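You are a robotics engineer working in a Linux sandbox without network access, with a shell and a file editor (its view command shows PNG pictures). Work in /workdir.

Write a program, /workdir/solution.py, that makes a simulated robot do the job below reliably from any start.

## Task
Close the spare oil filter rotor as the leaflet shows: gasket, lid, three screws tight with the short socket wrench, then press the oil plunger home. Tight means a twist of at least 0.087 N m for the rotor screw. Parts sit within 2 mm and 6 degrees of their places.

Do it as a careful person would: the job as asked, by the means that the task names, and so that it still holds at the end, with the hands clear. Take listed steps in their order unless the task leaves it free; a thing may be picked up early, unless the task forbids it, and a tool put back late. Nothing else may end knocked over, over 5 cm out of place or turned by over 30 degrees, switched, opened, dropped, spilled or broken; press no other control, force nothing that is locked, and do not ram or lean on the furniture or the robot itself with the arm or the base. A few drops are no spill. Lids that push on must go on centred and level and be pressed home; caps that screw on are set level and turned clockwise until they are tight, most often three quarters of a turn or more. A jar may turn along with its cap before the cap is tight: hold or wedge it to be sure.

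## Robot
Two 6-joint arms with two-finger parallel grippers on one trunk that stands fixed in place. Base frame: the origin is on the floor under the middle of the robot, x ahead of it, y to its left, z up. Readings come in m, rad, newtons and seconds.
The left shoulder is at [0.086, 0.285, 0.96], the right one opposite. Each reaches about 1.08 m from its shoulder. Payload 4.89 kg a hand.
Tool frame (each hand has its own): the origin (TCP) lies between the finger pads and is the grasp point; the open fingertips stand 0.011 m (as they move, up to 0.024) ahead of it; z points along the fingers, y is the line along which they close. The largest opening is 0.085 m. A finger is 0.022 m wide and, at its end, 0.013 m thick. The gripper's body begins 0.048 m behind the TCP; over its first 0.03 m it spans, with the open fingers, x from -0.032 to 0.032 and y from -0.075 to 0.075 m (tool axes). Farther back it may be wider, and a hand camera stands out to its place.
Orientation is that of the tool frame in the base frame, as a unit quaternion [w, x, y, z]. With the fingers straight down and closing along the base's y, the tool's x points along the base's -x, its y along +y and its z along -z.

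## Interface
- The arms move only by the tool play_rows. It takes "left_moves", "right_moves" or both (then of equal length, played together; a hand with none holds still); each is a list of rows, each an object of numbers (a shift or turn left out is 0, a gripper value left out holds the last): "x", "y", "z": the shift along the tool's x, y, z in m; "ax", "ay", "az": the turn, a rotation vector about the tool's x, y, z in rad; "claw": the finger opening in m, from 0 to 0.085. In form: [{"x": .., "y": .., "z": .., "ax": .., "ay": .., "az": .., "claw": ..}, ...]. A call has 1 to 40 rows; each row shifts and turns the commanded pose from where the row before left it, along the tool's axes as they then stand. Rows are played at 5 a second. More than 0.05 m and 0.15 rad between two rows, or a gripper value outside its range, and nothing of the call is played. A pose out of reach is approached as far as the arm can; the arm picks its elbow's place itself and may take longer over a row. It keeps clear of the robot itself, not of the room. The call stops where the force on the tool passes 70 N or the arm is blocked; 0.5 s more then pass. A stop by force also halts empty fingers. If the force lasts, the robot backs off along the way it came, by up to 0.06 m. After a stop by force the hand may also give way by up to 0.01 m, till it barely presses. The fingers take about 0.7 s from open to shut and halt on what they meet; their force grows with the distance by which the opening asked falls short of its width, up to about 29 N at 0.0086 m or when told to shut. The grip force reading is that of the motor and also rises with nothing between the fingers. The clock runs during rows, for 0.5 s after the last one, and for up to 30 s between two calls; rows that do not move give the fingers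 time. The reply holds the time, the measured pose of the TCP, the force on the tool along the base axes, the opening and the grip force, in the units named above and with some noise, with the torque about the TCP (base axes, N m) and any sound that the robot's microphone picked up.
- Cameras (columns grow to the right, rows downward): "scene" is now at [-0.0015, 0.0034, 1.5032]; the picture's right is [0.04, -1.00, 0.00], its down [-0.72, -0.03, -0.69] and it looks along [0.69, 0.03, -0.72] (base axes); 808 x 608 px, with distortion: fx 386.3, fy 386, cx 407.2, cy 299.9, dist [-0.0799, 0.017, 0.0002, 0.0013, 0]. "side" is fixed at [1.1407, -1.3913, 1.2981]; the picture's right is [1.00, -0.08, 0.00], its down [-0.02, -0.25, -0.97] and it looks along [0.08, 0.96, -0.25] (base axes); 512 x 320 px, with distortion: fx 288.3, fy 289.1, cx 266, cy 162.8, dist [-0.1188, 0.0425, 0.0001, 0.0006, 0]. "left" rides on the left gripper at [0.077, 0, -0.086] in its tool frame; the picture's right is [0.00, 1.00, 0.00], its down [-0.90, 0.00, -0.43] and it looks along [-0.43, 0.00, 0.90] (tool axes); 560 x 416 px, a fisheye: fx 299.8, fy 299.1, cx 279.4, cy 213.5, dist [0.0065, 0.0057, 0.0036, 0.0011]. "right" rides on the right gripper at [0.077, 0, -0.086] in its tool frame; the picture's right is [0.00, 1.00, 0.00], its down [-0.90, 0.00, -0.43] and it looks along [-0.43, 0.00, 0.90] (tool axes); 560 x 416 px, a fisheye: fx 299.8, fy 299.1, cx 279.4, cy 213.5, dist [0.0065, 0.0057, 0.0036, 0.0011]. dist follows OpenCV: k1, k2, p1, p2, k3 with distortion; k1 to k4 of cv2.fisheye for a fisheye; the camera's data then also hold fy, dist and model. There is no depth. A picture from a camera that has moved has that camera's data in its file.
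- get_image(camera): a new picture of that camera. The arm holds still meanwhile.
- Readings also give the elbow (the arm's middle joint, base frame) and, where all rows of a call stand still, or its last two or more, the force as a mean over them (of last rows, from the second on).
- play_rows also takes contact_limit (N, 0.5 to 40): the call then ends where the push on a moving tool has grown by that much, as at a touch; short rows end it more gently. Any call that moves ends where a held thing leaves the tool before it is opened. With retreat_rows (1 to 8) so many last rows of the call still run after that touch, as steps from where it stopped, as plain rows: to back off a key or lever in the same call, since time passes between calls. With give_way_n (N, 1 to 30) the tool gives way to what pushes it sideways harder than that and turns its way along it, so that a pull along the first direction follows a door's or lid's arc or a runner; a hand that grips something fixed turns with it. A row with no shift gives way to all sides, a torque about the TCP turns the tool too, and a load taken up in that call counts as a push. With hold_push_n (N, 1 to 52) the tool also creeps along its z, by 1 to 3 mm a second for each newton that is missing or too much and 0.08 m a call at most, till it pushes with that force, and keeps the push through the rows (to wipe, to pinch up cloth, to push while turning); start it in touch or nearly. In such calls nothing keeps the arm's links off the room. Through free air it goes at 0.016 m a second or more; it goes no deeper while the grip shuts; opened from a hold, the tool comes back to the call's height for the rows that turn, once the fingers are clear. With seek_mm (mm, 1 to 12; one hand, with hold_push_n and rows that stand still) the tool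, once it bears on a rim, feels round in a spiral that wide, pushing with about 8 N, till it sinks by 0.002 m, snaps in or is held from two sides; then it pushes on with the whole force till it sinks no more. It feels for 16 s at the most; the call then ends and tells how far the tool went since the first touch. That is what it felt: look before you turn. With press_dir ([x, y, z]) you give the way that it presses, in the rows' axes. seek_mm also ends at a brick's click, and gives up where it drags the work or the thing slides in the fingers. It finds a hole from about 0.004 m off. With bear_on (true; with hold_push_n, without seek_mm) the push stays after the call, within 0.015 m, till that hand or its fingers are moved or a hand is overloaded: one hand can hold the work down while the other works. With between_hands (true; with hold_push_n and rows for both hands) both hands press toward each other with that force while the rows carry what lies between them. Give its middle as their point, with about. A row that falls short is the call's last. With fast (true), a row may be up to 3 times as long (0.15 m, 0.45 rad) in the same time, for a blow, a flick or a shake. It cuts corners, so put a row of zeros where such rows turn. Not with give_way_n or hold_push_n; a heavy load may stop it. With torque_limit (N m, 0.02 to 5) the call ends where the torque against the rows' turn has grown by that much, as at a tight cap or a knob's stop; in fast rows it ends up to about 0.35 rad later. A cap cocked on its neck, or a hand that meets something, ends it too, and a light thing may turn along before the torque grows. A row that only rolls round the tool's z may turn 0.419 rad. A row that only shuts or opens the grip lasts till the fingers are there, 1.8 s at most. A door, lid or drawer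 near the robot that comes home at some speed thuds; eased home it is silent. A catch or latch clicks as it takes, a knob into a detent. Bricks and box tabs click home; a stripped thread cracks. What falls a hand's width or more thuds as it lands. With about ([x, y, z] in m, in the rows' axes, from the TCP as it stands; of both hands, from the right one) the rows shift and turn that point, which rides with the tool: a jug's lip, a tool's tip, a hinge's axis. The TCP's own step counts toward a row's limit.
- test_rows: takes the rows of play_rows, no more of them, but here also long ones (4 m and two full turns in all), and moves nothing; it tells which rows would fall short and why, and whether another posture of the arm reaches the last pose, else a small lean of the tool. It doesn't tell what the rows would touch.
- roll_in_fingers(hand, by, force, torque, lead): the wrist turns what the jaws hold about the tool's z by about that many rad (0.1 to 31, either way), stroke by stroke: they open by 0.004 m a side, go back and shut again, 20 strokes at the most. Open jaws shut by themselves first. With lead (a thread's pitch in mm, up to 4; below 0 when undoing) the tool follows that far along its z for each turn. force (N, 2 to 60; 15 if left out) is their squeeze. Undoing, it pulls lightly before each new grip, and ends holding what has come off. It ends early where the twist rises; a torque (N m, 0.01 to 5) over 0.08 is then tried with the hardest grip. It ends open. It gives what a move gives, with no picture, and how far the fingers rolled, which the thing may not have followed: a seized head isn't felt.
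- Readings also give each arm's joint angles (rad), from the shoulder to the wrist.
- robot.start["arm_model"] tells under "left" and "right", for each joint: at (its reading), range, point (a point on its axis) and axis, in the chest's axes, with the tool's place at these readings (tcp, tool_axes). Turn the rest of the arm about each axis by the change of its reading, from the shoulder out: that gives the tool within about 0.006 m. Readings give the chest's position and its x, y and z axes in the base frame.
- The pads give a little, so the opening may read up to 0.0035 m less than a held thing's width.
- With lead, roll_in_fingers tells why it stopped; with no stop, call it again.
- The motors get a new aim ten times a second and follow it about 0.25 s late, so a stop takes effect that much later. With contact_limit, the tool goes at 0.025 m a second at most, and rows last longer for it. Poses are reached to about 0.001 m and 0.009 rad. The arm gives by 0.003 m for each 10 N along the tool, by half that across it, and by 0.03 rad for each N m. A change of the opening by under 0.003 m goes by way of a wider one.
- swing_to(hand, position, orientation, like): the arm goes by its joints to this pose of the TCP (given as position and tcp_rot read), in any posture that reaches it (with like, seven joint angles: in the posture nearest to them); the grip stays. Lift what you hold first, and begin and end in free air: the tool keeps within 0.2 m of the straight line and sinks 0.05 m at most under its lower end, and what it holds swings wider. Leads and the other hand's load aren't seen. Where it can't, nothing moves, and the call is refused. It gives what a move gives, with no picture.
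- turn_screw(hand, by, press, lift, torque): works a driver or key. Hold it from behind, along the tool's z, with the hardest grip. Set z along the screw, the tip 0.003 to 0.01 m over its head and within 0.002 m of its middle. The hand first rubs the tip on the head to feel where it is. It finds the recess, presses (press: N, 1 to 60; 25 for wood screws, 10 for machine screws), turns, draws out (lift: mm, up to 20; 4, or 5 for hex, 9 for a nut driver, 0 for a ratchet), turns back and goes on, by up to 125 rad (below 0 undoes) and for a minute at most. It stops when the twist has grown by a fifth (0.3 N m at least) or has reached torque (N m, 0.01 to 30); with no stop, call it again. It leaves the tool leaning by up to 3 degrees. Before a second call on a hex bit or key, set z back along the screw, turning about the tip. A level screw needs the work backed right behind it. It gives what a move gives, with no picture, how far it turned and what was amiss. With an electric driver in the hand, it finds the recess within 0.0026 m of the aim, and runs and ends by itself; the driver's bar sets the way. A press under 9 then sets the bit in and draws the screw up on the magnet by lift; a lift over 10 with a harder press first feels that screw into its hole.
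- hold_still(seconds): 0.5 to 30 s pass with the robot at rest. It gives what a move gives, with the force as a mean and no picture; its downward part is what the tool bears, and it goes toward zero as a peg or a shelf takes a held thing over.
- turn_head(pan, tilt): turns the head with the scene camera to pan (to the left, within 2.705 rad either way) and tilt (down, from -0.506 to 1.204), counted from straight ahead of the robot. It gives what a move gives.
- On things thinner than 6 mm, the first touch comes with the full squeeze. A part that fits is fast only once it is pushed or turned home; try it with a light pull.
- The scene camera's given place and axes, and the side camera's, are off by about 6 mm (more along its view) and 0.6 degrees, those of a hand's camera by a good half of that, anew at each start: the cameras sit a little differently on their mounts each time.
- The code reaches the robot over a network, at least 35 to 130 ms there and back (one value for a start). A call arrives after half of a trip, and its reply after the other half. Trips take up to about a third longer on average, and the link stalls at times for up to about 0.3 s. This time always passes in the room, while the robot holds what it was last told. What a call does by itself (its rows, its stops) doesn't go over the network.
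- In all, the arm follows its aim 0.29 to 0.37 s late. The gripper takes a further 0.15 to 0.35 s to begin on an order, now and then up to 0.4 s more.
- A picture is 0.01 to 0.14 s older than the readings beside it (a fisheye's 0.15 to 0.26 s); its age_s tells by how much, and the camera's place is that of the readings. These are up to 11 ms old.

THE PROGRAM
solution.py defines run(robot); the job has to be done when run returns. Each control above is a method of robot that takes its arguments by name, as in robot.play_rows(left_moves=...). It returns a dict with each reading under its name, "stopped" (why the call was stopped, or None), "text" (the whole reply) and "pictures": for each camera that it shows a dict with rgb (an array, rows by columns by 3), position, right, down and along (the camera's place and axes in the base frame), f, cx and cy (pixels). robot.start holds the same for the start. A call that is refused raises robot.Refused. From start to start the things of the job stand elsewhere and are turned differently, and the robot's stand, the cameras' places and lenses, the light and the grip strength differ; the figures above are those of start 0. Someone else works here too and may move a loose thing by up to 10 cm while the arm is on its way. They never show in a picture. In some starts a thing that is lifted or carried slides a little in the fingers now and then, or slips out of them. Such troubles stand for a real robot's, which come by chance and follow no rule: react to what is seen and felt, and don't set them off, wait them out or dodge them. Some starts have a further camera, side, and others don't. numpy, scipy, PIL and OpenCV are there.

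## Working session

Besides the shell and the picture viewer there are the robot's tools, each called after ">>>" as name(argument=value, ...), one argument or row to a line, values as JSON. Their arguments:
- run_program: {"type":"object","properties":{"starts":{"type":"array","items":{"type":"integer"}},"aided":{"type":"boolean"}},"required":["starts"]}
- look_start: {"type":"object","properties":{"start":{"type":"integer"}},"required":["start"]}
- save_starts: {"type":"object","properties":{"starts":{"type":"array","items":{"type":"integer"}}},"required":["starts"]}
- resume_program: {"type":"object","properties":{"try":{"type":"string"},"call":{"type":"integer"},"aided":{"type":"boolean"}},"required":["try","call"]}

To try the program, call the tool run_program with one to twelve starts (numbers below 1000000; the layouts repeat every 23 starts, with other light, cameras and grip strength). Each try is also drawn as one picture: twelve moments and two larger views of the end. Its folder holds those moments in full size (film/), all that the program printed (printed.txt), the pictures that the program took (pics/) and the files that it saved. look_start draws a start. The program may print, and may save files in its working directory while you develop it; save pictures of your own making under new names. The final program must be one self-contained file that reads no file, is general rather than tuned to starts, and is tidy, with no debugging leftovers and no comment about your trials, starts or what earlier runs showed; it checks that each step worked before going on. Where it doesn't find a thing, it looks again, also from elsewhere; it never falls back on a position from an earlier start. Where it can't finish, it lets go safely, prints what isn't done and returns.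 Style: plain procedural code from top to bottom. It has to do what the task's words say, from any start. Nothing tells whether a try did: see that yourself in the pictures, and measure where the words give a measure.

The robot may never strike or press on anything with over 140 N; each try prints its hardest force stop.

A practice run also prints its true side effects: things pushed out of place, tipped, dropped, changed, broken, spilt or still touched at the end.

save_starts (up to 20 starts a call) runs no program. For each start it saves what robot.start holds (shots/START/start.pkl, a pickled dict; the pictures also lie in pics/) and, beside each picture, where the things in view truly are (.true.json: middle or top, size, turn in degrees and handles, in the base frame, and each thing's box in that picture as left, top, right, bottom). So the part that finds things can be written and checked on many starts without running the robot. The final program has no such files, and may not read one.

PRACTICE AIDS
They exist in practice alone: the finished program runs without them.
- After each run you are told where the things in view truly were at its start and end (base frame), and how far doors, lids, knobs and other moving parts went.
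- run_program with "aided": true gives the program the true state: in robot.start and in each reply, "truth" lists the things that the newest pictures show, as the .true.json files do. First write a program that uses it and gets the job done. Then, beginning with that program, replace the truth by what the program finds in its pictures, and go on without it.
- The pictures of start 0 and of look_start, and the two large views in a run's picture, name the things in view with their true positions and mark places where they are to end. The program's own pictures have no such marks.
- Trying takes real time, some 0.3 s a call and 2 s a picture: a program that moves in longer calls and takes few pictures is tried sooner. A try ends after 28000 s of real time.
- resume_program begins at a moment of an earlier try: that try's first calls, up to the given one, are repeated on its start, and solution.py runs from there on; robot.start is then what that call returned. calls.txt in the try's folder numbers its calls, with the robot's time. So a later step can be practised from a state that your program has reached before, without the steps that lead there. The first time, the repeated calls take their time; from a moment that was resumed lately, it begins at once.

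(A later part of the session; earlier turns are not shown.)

View /workdir/v/m1.png

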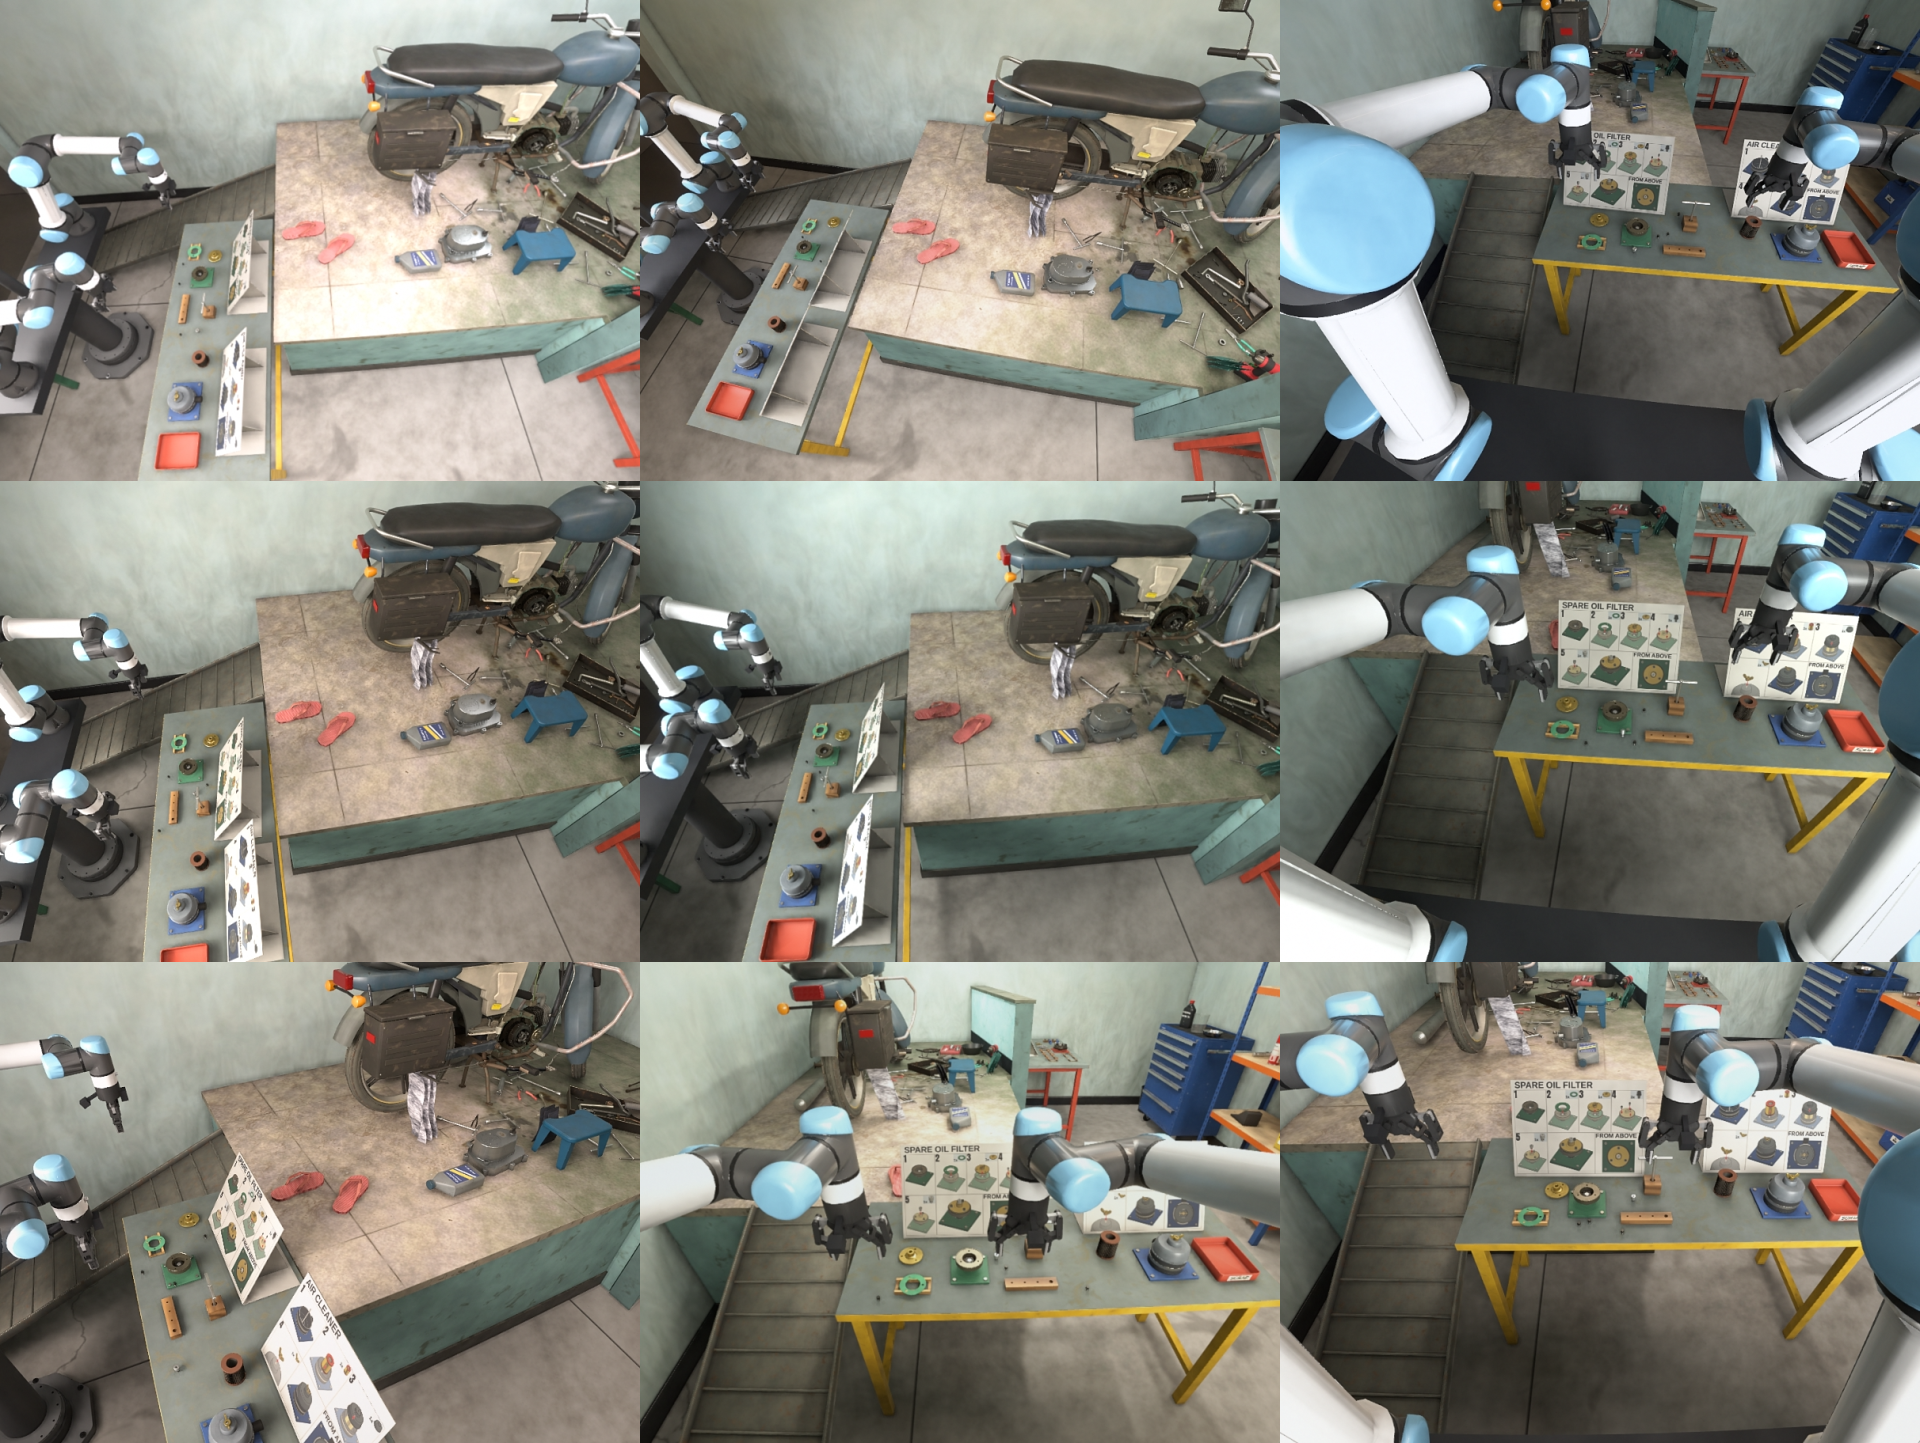

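View /workdir/v/m2.png

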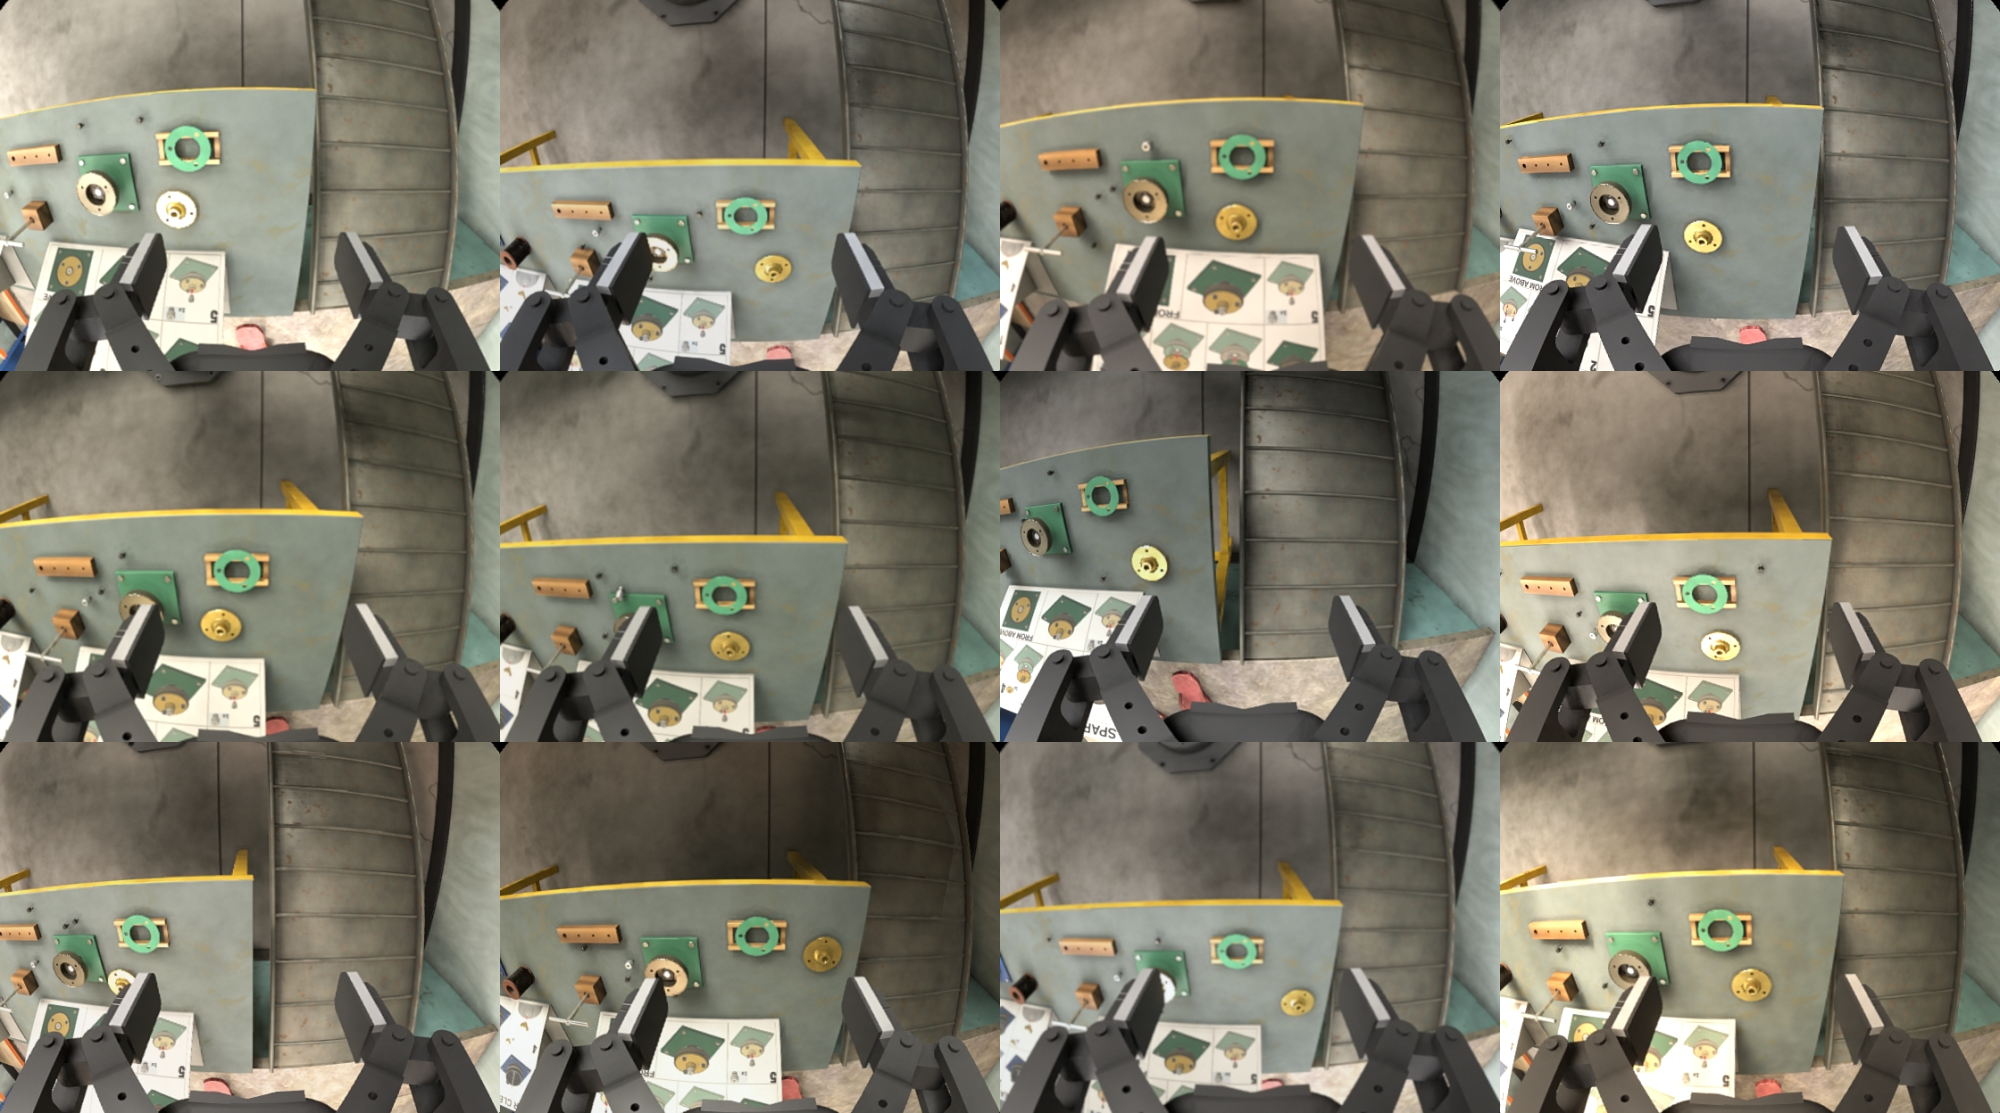

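```bash
cd /workdir; cat > lib0.py <<'E'
import numpy as np, cv2, pickle
from scipy.spatial.transform import Rotation as Rot
DOWN=np.array([[-1.,0,0],[0,1,0],[0,0,-1]])
S={}
def Rz(a): return Rot.from_rotvec([0,0,a]).as_matrix()
def Ry(a): return Rot.from_rotvec([0,a,0]).as_matrix()
def Rx(a): return Rot.from_rotvec([a,0,0]).as_matrix()
def pose(h):
    r=S['last']; q=r[h+'_tcp_rot']
    return np.array(r[h+'_position']), Rot.from_quat([q[1],q[2],q[3],q[0]]).as_matrix()
def call(name,**k):
    r=getattr(S['robot'],name)(**k)
    if 'left_position' in r: S['last']=r
    return r
def rows_to(p0,R0,p1,R1,step=0.045,turn=0.14):
    rv=Rot.from_matrix(R0.T@R1).as_rotvec()
    n=max(1,int(np.ceil(max(np.linalg.norm(p1-p0)/step,np.linalg.norm(rv)/turn))))
    rows=[];R=R0
    for i in range(n):
        d=R.T@(p1-p0)/n
        rows.append(dict(x=d[0],y=d[1],z=d[2],ax=rv[0]/n,ay=rv[1]/n,az=rv[2]/n))
        R=R@Rot.from_rotvec(rv/n).as_matrix()
    return [{k:float(v) for k,v in r.items()} for r in rows]
def move(h,p,R,claw=None,step=0.045,**k):
    p0,R0=pose(h)
    rows=rows_to(p0,R0,np.array(p,float),R,step)
    if claw is not None: rows[0]['claw']=claw
    r=call('play_rows',**{h+'_moves':rows},**k)
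    p1,R1=pose(h)
    print('move',h,np.round(p,4),'err mm',np.round((p1-p)*1e3,1),'rot',np.round(Rot.from_matrix(R1@R.T).as_rotvec(),4),r['stopped'],r[h+'_wrist_force'],'t',r['clock'],list(r['pictures']))
    return r
def snap(h,name):
    r=call('get_image',camera=h)
    pic=r['pictures'][h]
    pickle.dump(dict(pic=pic,pose=pose(h),truth=r.get('truth'),text=r['text']),open(name+'.pkl','wb'))
    return r
E
cat lib0.py > solution.py; cat >> solution.py <<'E'
def run(robot):
    S['robot']=robot; S['last']=robot.start
    print(robot.start['truth'])
    print([a for a in dir(robot) if not a.startswith('_')])
    r=move('right',[0.55,-0.35,1.05],DOWN)
    print(r['text'])
    r=move('left',[0.70,0.05,0.98],Ry(-0.6)@DOWN)
    r=snap('left','leaf1'); print(r['text']); print(r['truth'])
    move('left',[0.80,0.12,0.97],Ry(-0.7)@DOWN); snap('left','leaf2')
    move('left',[0.80,-0.05,0.97],Ry(-0.7)@DOWN); snap('left','leaf3')
    move('left',[0.79,0.08,0.89],Ry(-0.7)@DOWN); snap('left','leaf4')
    move('left',[0.74,0.06,0.93],DOWN); snap('left','rot0')
    move('left',[0.74,0.06,0.84],DOWN); snap('left','rot1')
    move('left',[0.79,0.06,0.83],DOWN); snap('left','rot2')
    move('left',[0.66,0.06,0.83],Ry(-0.6)@DOWN); snap('left','rot3')
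    move('left',[0.70,0.23,0.83],DOWN); 
    move('left',[0.72,0.23,0.79],DOWN); snap('left','gas1')
    move('left',[0.64,0.23,0.80],Ry(-0.6)@DOWN); snap('left','gas2')
    move('left',[0.84,0.254,0.80],DOWN); snap('left','lid1')
    move('left',[0.79,0.254,0.79],Ry(-0.6)@DOWN); snap('left','lid2')
    move('left',[0.613,0.144,0.86],DOWN)
    move('left',[0.613,0.144,0.775],DOWN); snap('left','scr1')
    move('left',[0.60,0.144,0.785],Ry(-0.6)@DOWN); snap('left','scr2')
    move('left',[0.60,0.35,1.0],DOWN)
    move('right',[0.70,-0.076,0.9],DOWN)
    move('right',[0.71,-0.076,0.80],DOWN); snap('right','plu1')
    move('right',[0.70,-0.076,0.80],Ry(-0.6)@DOWN); snap('right','plu2')
    move('right',[0.72,-0.13,0.86],Ry(-0.7)@DOWN); snap('right','wr1')
    move('right',[0.72,-0.13,0.93],DOWN)
    move('right',[0.80,-0.13,0.91],DOWN); snap('right','wr2')
    move('right',[0.70,-0.13,0.95],DOWN)
E
```

```text
(no output)
```

>>> run_program(
  starts=[0],
  aided=true,
)

```text
start 0: the program ran to its end; ended at 45 s after 43 calls; force stops 0; side effects: none; picture: runs/003_start0/film.png
truly, at the start (base frame, m): rotor gasket middle [0.675, 0.23, 0.753], turned -65.0 degrees; rotor lid middle [0.83, 0.254, 0.752], turned -74.0 degrees; rotor screw middle [0.613, 0.144, 0.748], turned -158.0 degrees; rotor screw middle [0.764, -0.12, 0.748], turned 34.0 degrees; rotor screw middle [0.627, 0.026, 0.748], turned 7.0 degrees; oil plunger middle [0.747, -0.076, 0.751], turned -95.0 degrees; short socket wrench middle [0.8, -0.13, 0.807], turned 0.0 degrees
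truly, at the end (base frame, m): rotor gasket middle [0.675, 0.23, 0.753], turned -65.0 degrees; rotor lid middle [0.83, 0.254, 0.752], turned -74.0 degrees; rotor screw middle [0.613, 0.144, 0.748], turned -158.0 degrees; rotor screw middle [0.764, -0.12, 0.748], turned 34.0 degrees; rotor screw middle [0.627, 0.026, 0.748], turned 7.0 degrees; oil plunger middle [0.747, -0.076, 0.751], turned -95.0 degrees; short socket wrench middle [0.8, -0.13, 0.807], turned 0.0 degrees; oil filter leaflet middle [0.957, -0.039, 0.873], turned -94.0 degrees; clogged air filter middle [0.79, -0.355, 0.775], turned -90.0 degrees; wing nut middle [0.735, -0.52, 0.851], turned -90.0 degrees; air cleaner cover middle [0.735, -0.52, 0.814], turned -90.0 degrees
one [-0.5, 0.1, 0.4] t 6.3 []
move left [ 0.8  -0.05  0.97] err mm [-2.7 -0.7  0. ] rot [-0.0017 -0.0023 -0.007 ] None [-0.2, 0.9, 0.7] t 8.2 []
move left [0.79 0.08 0.89] err mm [ 1.7 -0.2  0.8] rot [-0.0026 -0.0049  0.0012] None [0.3, 0.1, -0.3] t 9.9 []
move left [0.74 0.06 0.93] err mm [0.  0.  0.9] rot [0.006 0.    0.   ] None [0.2, 0.7, -0.6] t 11.9 []
move left [0.74 0.06 0.84] err mm [0.1 0.8 0. ] rot [-0.004  0.002 -0.002] None [0.6, -0.4, 0.4] t 13.4 []
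move left [0.79 0.06 0.83] err mm [-1.9  0.4 -1.7] rot [-0.002  0.006 -0.002] None [-0.6, -0.2, 0.2] t 14.7 []
move left [0.66 0.06 0.83] err mm [ 1.2 -0.4  1.6] rot [ 0.0032 -0.0011  0.0031] None [-0.3, 0.0, -0.5] t 16.6 []
move left [0.7  0.23 0.83] err mm [-4.   2.   0.7] rot [ 0.    -0.006  0.   ] None [0.5, 0.4, 0.9] t 18.6 []
move left [0.72 0.23 0.79] err mm [ 3.5 -2.3 -1.4] rot [0.    0.004 0.   ] None [0.5, 0.4, 0.7] t 19.7 []
move left [0.64 0.23 0.8 ] err mm [ 0.7 -0.2 -0.8] rot [-0.0038 -0.003  -0.0012] None [0.4, -0.2, 0.0] t 21.6 []
move left [0.84  0.254 0.8  ] err mm [-0.9  1.7 -2.2] rot [0.006 0.006 0.004] None [0.2, 0.3, 0.2] t 23.5 []
move left [0.79  0.254 0.79 ] err mm [-0.2 -1.   1.7] rot [-0.0006 -0.0055  0.0019] None [0.5, 1.0, -0.5] t 25.3 []
move left [0.613 0.144 0.86 ] err mm [ 1.5 -2.   1.2] rot [ 0.    -0.004  0.   ] None [-0.1, -0.6, 0.2] t 27.2 []
move left [0.613 0.144 0.775] err mm [-1.2  0.9 -1.1] rot [0.    0.006 0.002] None [-0.4, -0.1, -0.1] t 28.4 []
move left [0.6   0.144 0.785] err mm [0.  0.2 0.9] rot [-0.0013 -0.0011 -0.0025] None [0.4, -1.1, 0.0] t 30.3 []
move left [0.6  0.35 1.  ] err mm [1.1 2.6 0.3] rot [-0.004 -0.002  0.002] None [0.3, 0.4, 0.3] t 32.5 []
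move right [ 0.7   -0.076  0.9  ] err mm [ 3.  -1.5 -3.2] rot [-0.002  0.002  0.   ] None [0.7, 0.1, 0.4] t 34.9 []
move right [ 0.71  -0.076  0.8  ] err mm [-0.1  1.2  1.8] rot [-0.002  0.002  0.   ] None [-0.6, 0.2, -0.7] t 36.2 []
move right [ 0.7   -0.076  0.8  ] err mm [-1.   0.9  0.8] rot [ 0.0013 -0.003   0.0025] None [0.1, 0.8, -0.4] t 38.1 []
move right [ 0.72 -0.13  0.86] err mm [ 1.3 -0.6  0. ] rot [0.0038 0.004  0.0014] None [0.1, -0.1, 0.4] t 39.4 []
move right [ 0.72 -0.13  0.93] err mm [-2.6  1.3  0.5] rot [-0.002 -0.004 -0.004] None [0.7, 0.0, -0.1] t 41.2 []
move right [ 0.8  -0.13  0.91] err mm [0.6 0.6 0.4] rot [-0.002  0.    -0.004] None [-0.2, 0.6, -0.9] t 42.4 []
move right [ 0.7  -0.13  0.95] err mm [ 2.1 -2.1 -3.2] rot [-0.002  0.     0.004] None [0.5, -0.2, -0.3] t 44.8 []
```

```bash
cd /workdir; ls -R runs/003_start0 | head -90; head -c 7000 runs/003_start0/printed.txt; cat runs/003_start0/calls.txt | head
```

```text
runs/003_start0:
calls.txt
film
film.png
gas1.pkl
gas2.pkl
leaf1.pkl
leaf2.pkl
leaf3.pkl
leaf4.pkl
lid1.pkl
lid2.pkl
pics
plu1.pkl
plu2.pkl
printed.txt
rot0.pkl
rot1.pkl
rot2.pkl
rot3.pkl
scr1.pkl
scr2.pkl
solution.py
wr1.pkl
wr2.pkl

runs/003_start0/film:
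00_0s.png
01_6s.png
02_6s.png
03_12s.png
04_19s.png
05_25s.png
06_25s.png
07_33s.png
08_38s.png
09_45s.png
10_45s.png
11_45s.png

runs/003_start0/pics:
000_left.json
000_left.png
000_right.json
000_right.png
000_scene.json
000_scene.png
000_side.json
000_side.png
003_left.json
003_left.png
006_left.json
006_left.png
008_left.json
008_left.png
010_left.json
010_left.png
013_left.json
013_left.png
015_left.json
015_left.png
017_left.json
017_left.png
019_left.json
019_left.png
023_left.json
023_left.png
025_left.json
025_left.png
027_left.json
027_left.png
030_left.json
030_left.png
033_left.json
033_left.png
035_left.json
035_left.png
040_right.json
040_right.png
043_right.json
043_right.png
045_right.json
045_right.png
048_right.json
048_right.png
[{'name': 'rotor gasket', 'centre': [0.675, 0.23, 0.753], 'size': [0.074, 0.073, 0.002], 'yaw': -65.0, 'tilt': 0, 'foot_top_z': [0.752, 0.753]}, {'name': 'rotor lid', 'centre': [0.83, 0.254, 0.752], 'size': [0.074, 0.073, 0.024], 'yaw': -74.0, 'tilt': 0, 'foot_top_z': [0.74, 0.764]}, {'name': 'rotor screw', 'centre': [0.613, 0.144, 0.748], 'size': [0.01, 0.01, 0.016], 'yaw': -158.0, 'tilt': 0, 'foot_top_z': [0.74, 0.756]}, {'name': 'rotor screw', 'centre': [0.764, -0.12, 0.748], 'size': [0.01, 0.01, 0.016], 'yaw': 34.0, 'tilt': 0, 'foot_top_z': [0.74, 0.756]}, {'name': 'rotor screw', 'centre': [0.627, 0.026, 0.748], 'size': [0.01, 0.01, 0.016], 'yaw': 7.0, 'tilt': 0, 'foot_top_z': [0.74, 0.756]}, {'name': 'oil plunger', 'centre': [0.747, -0.076, 0.751], 'size': [0.015, 0.015, 0.022], 'yaw': -95.0, 'tilt': 0, 'foot_top_z': [0.74, 0.762]}, {'name': 'short socket wrench', 'centre': [0.8, -0.13, 0.807], 'size': [0.014, 0.1, 0.126], 'yaw': 0.0, 'tilt': 0, 'foot_top_z': [0.744, 0.87]}]
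['Refused', 'start']
move right [ 0.55 -0.35  1.05] err mm [-2.2 -0.9 -0.2] rot [ 0.006 -0.002  0.   ] None [-0.2, 0.4, 0.0] t 2.3 []
clock: 2.3
left_position: [0.6741, 0.4027, 1.0945]
left_tcp_rot: [0.0, 0.001, 1.0, 0.0]
left_wrist_force: [-0.4, -0.3, 0.0]
left_wrist_torque: [-0.01, -0.01, -0.03]
left_gripper_width: 0.0851
left_grasp_force: 0.1
left_joint angles: [-0.192, 0.26, 0.0, 1.398, 1.658, 1.571, -0.194]
left_elbow: [0.1682, 0.4332, 1.3717]
right_position: [0.5478, -0.3509, 1.0498]
right_tcp_rot: [0.001, 0.0, 1.0, 0.003]
right_wrist_force: [-0.2, 0.4, 0.0]
right_wrist_torque: [-0.01, 0.01, 0.03]
right_gripper_width: 0.0852
right_grasp_force: 0.1
right_joint angles: [-0.138, -0.017, 0.0, 1.827, 1.812, 1.566, -0.138]
right_elbow: [0.0547, -0.413, 1.3851]
right joints allow a turn about the tool's z of: [3.142, -2.793]
chest position: [-0.0001, 0.0, 0.96]
chest axes: [[1.0, -0.0001, 0.0], [0.0001, 1.0, 0.0], [0.0, 0.0, 1.0]]
head pan, tilt: [0.04, 0.805]
move left [0.7  0.05 0.98] err mm [-0.4  0.1  0.2] rot [ 0.0051 -0.0011  0.0037] None [0.1, -0.2, 0.2] t 4.9 []
taken
[{'name': 'rotor gasket', 'centre': [0.675, 0.23, 0.753], 'size': [0.074, 0.073, 0.002], 'yaw': -65.0, 'tilt': 0, 'foot_top_z': [0.752, 0.753]}, {'name': 'rotor lid', 'centre': [0.83, 0.254, 0.752], 'size': [0.074, 0.073, 0.024], 'yaw': -74.0, 'tilt': 0, 'foot_top_z': [0.74, 0.764]}, {'name': 'rotor screw', 'centre': [0.613, 0.144, 0.748], 'size': [0.01, 0.01, 0.016], 'yaw': -158.0, 'tilt': 0, 'foot_top_z': [0.74, 0.756]}, {'name': 'rotor screw', 'centre': [0.764, -0.12, 0.748], 'size': [0.01, 0.01, 0.016], 'yaw': 34.0, 'tilt': 0, 'foot_top_z': [0.74, 0.756]}, {'name': 'rotor screw', 'centre': [0.627, 0.026, 0.748], 'size': [0.01, 0.01, 0.016], 'yaw': 7.0, 'tilt': 0, 'foot_top_z': [0.74, 0.756]}, {'name':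 'oil plunger', 'centre': [0.747, -0.076, 0.751], 'size': [0.015, 0.015, 0.022], 'yaw': -95.0, 'tilt': 0, 'foot_top_z': [0.74, 0.762]}, {'name': 'short socket wrench', 'centre': [0.8, -0.13, 0.807], 'size': [0.014, 0.1, 0.126], 'yaw': 0.0, 'tilt': 0, 'foot_top_z': [0.744, 0.87]}, {'name': 'oil filter leaflet', 'centre': [0.957, -0.039, 0.873], 'size': [0.42, 0.193, 0.265], 'yaw': -94.0, 'tilt': 0, 'foot_top_z': [0.74, 1.005]}, {'name': 'wing nut', 'centre': [0.735, -0.52, 0.851], 'size': [0.038, 0.015, 0.018], 'yaw': -90.0, 'tilt': 0, 'foot_top_z': [0.842, 0.86]}, {'name': 'air cleaner cover', 'centre': [0.735, -0.52, 0.814], 'size': [0.104, 0.104, 0.055], 'yaw': -90.0, 'tilt': 0, 'foot_top_z': [0.787, 0.842]}, {'name': 'clogged air filter', 'centre': [0.79, -0.355, 0.775], 'size': [0.057, 0.057, 0.07], 'yaw': -90.0, 'tilt': 0, 'foot_top_z': [0.74, 0.81]}]
move left [0.8  0.12 0.97] err mm [ 1.  -0.3 -1.5] rot [-0.0044  0.004   0.0005] None [-0.5, 0.1, 0.4] t 6.3 []
move left [ 0.8  -0.05  0.97] err mm [-2.7 -0.7  0. ] rot [-0.0017 -0.0023 -0.007 ] None [-0.2, 0.9, 0.7] t 8.2 []
move left [0.79 0.08 0.89] err mm [ 1.7 -0.2  0.8] rot [-0.0026 -0.0049  0.0012] None [0.3, 0.1, -0.3] t 9.9 []
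move left [0.74 0.06 0.93] err mm [0.  0.  0.9] rot [0.006 0.    0.   ] None [0.2, 0.7, -0.6] t 11.9 []
move left [0.74 0.06 0.84] err mm [0.1 0.8 0. ] rot [-0.004  0.002 -0.002] None [0.6, -0.4, 0.4] t 13.4 []
move left [0.79 0.06 0.83] err mm [-1.9  0.4 -1.7] rot [-0.002  0.006 -0.002] None [-0.6, -0.2, 0.2] t 14.7 []
move left [0.66 0.06 0.83] err mm [ 1.2 -0.4  1.6] rot [ 0.0032 -0.0011  0.0031] None [-0.3, 0.0, -0.5] t 16.6 []
move left [0.7  0.23 0.83] err mm [-4.   2.   0.7] rot [ 0.    -0.006  0.   ] None [0.5, 0.4, 0.9] t 18.6 []
move left [0.72 0.23 0.79] err mm [ 3.5 -2.3 -1.4] rot [0.    0.004 0.   ] None [0.5, 0.4, 0.7] t 19.7 []
move left [0.64 0.23 0.8 ] err mm [ 0.7 -0.2 -0.8] rot [-0.0038 -0.003  -0.0012] None [0.4, -0.2, 0.0] t 21.6 []
move left [0.84  0.254 0.8  ] err mm [-0.9  1.7 -2.2] rot [0.006 0.006 0.004] None [0.2, 0.3, 0.2] t 23.5 []
move left [0.79  0.254 0.79 ] err mm [-0.2 -1.   1.7] rot [-0.0006 -0.0055  0.0019] None [0.5, 1.0, -0.5] t 25.3 []
move left [0.613 0.144 0.86 ] err mm [ 1.5 -2.   1.2] rot [ 0.    -0.004  0.   ] None [-0.1, -0.6, 0.2] t 27.2 []
move left [0.613 0.144 0.775] err mm [-1.2  0.9 -1.1] rot [0.    0.006 0.002] None [-0.4, -0.1, -0.1] t 28.4 []
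move left [0.6   0.144 0.785] err mm [0.  0.2 0.9] rot [-0.0013 -0.0011 -0.0025] None [0.4, -1.1, 0.0] t 30.3 []
move left [0.6  0.35 1.  ] err mm [1.1 2.6 0.3] rot [-0.004 -0.002  0.002] None [0.3, 0.4, 0.3] t 32.5 []
move right [ 0.7   -0.076  0.9  ] err mm [ 3.  -1.5 -3.2] rot [-0.002  0.002  0.   ] None [0.7, 0.1, 0.4] t 34.9 []
move right [ 0.71  -0.076  0.8  ] err mm [-0.1  1.2  1.8] rot [-0.002  0.002  0.   ] None [-0.6, 0.2, -0.7] t 36.2 []
move right [ 0.7   -0.076  0.8  ] err mm [-1.   0.9  0.8] rot [ 0.0013 -0.003   0.0025] None [0.1, 0.8, -0.4] t 38.1 []
move right [ 0.72 -0.13  0.86] err mm [ 1.3 -0.6  0. ] rot [0.0038 0.004  0.0014] None [0.1, -0.1, 0.4] t 39.4 []
move right [ 0.72 -0.13  0.93] err mm [-2.6  1.3  0.5] rot [-0.002 -0.004 -0.004] None [0.7, 0.0, -0.1] t 41.2 []
move right [ 0.8  -0.13  0.91] err mm [0.6 0.6 0.4] rot [-0.002  0.    -0.004] None [-0.2, 0.6, -0.9] t 42.4 []
move right [ 0.7  -0.13  0.95] err mm [ 2.1 -2.1 -3.2] rot [-0.002  0.     0.004] None [0.5, -0.2, -0.3] t 44.8 []
1 2.3 s play_rows
2 4.9 s play_rows
3 5.0 s get_image
4 6.3 s play_rows
5 6.4 s get_image
6 8.2 s play_rows
7 8.3 s get_image
8 9.9 s play_rows
9 10.0 s get_image
10 11.9 s play_rows
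```

```bash
cd /workdir; cat > t_show.py <<'E'
import cv2, numpy as np, sys, pickle
def load(f):
    if f.endswith('.pkl'): return pickle.load(open(f,'rb'))['pic']['rgb'][:,:,::-1].copy()
    return cv2.imread(f)
def show(files,out,cols=2,scale=1.7,rot=True,crop=None):
    ims=[]
    for f in files:
        im=load(f)
        if crop: im=im[crop[1]:crop[3],crop[0]:crop[2]]
        if rot: im=im[::-1,::-1]
        im=cv2.resize(im,None,fx=scale,fy=scale,interpolation=cv2.INTER_CUBIC)
        cv2.putText(im,f.split('/')[-1],(5,18),0,0.6,(0,0,255),2)
        ims.append(im)
    while len(ims)%cols: ims.append(np.zeros_like(ims[0]))
    cv2.imwrite(out,np.vstack([np.hstack(ims[i:i+cols]) for i in range(0,len(ims),cols)]))
if __name__=='__main__':
    d='runs/003_start0/'
    show([d+n+'.pkl' for n in ['leaf1','leaf2','leaf3','leaf4']],'v/a.png')
    show([d+n+'.pkl' for n in ['rot0','rot1','rot2','rot3']],'v/b.png')
    show([d+n+'.pkl' for n in ['gas1','gas2','lid1','lid2']],'v/c.png')
    show([d+n+'.pkl' for n in ['scr1','scr2','plu1','plu2','wr1','wr2']],'v/d.png',scale=1.5)
E
python3 t_show.py
```

```text
(no output)
```

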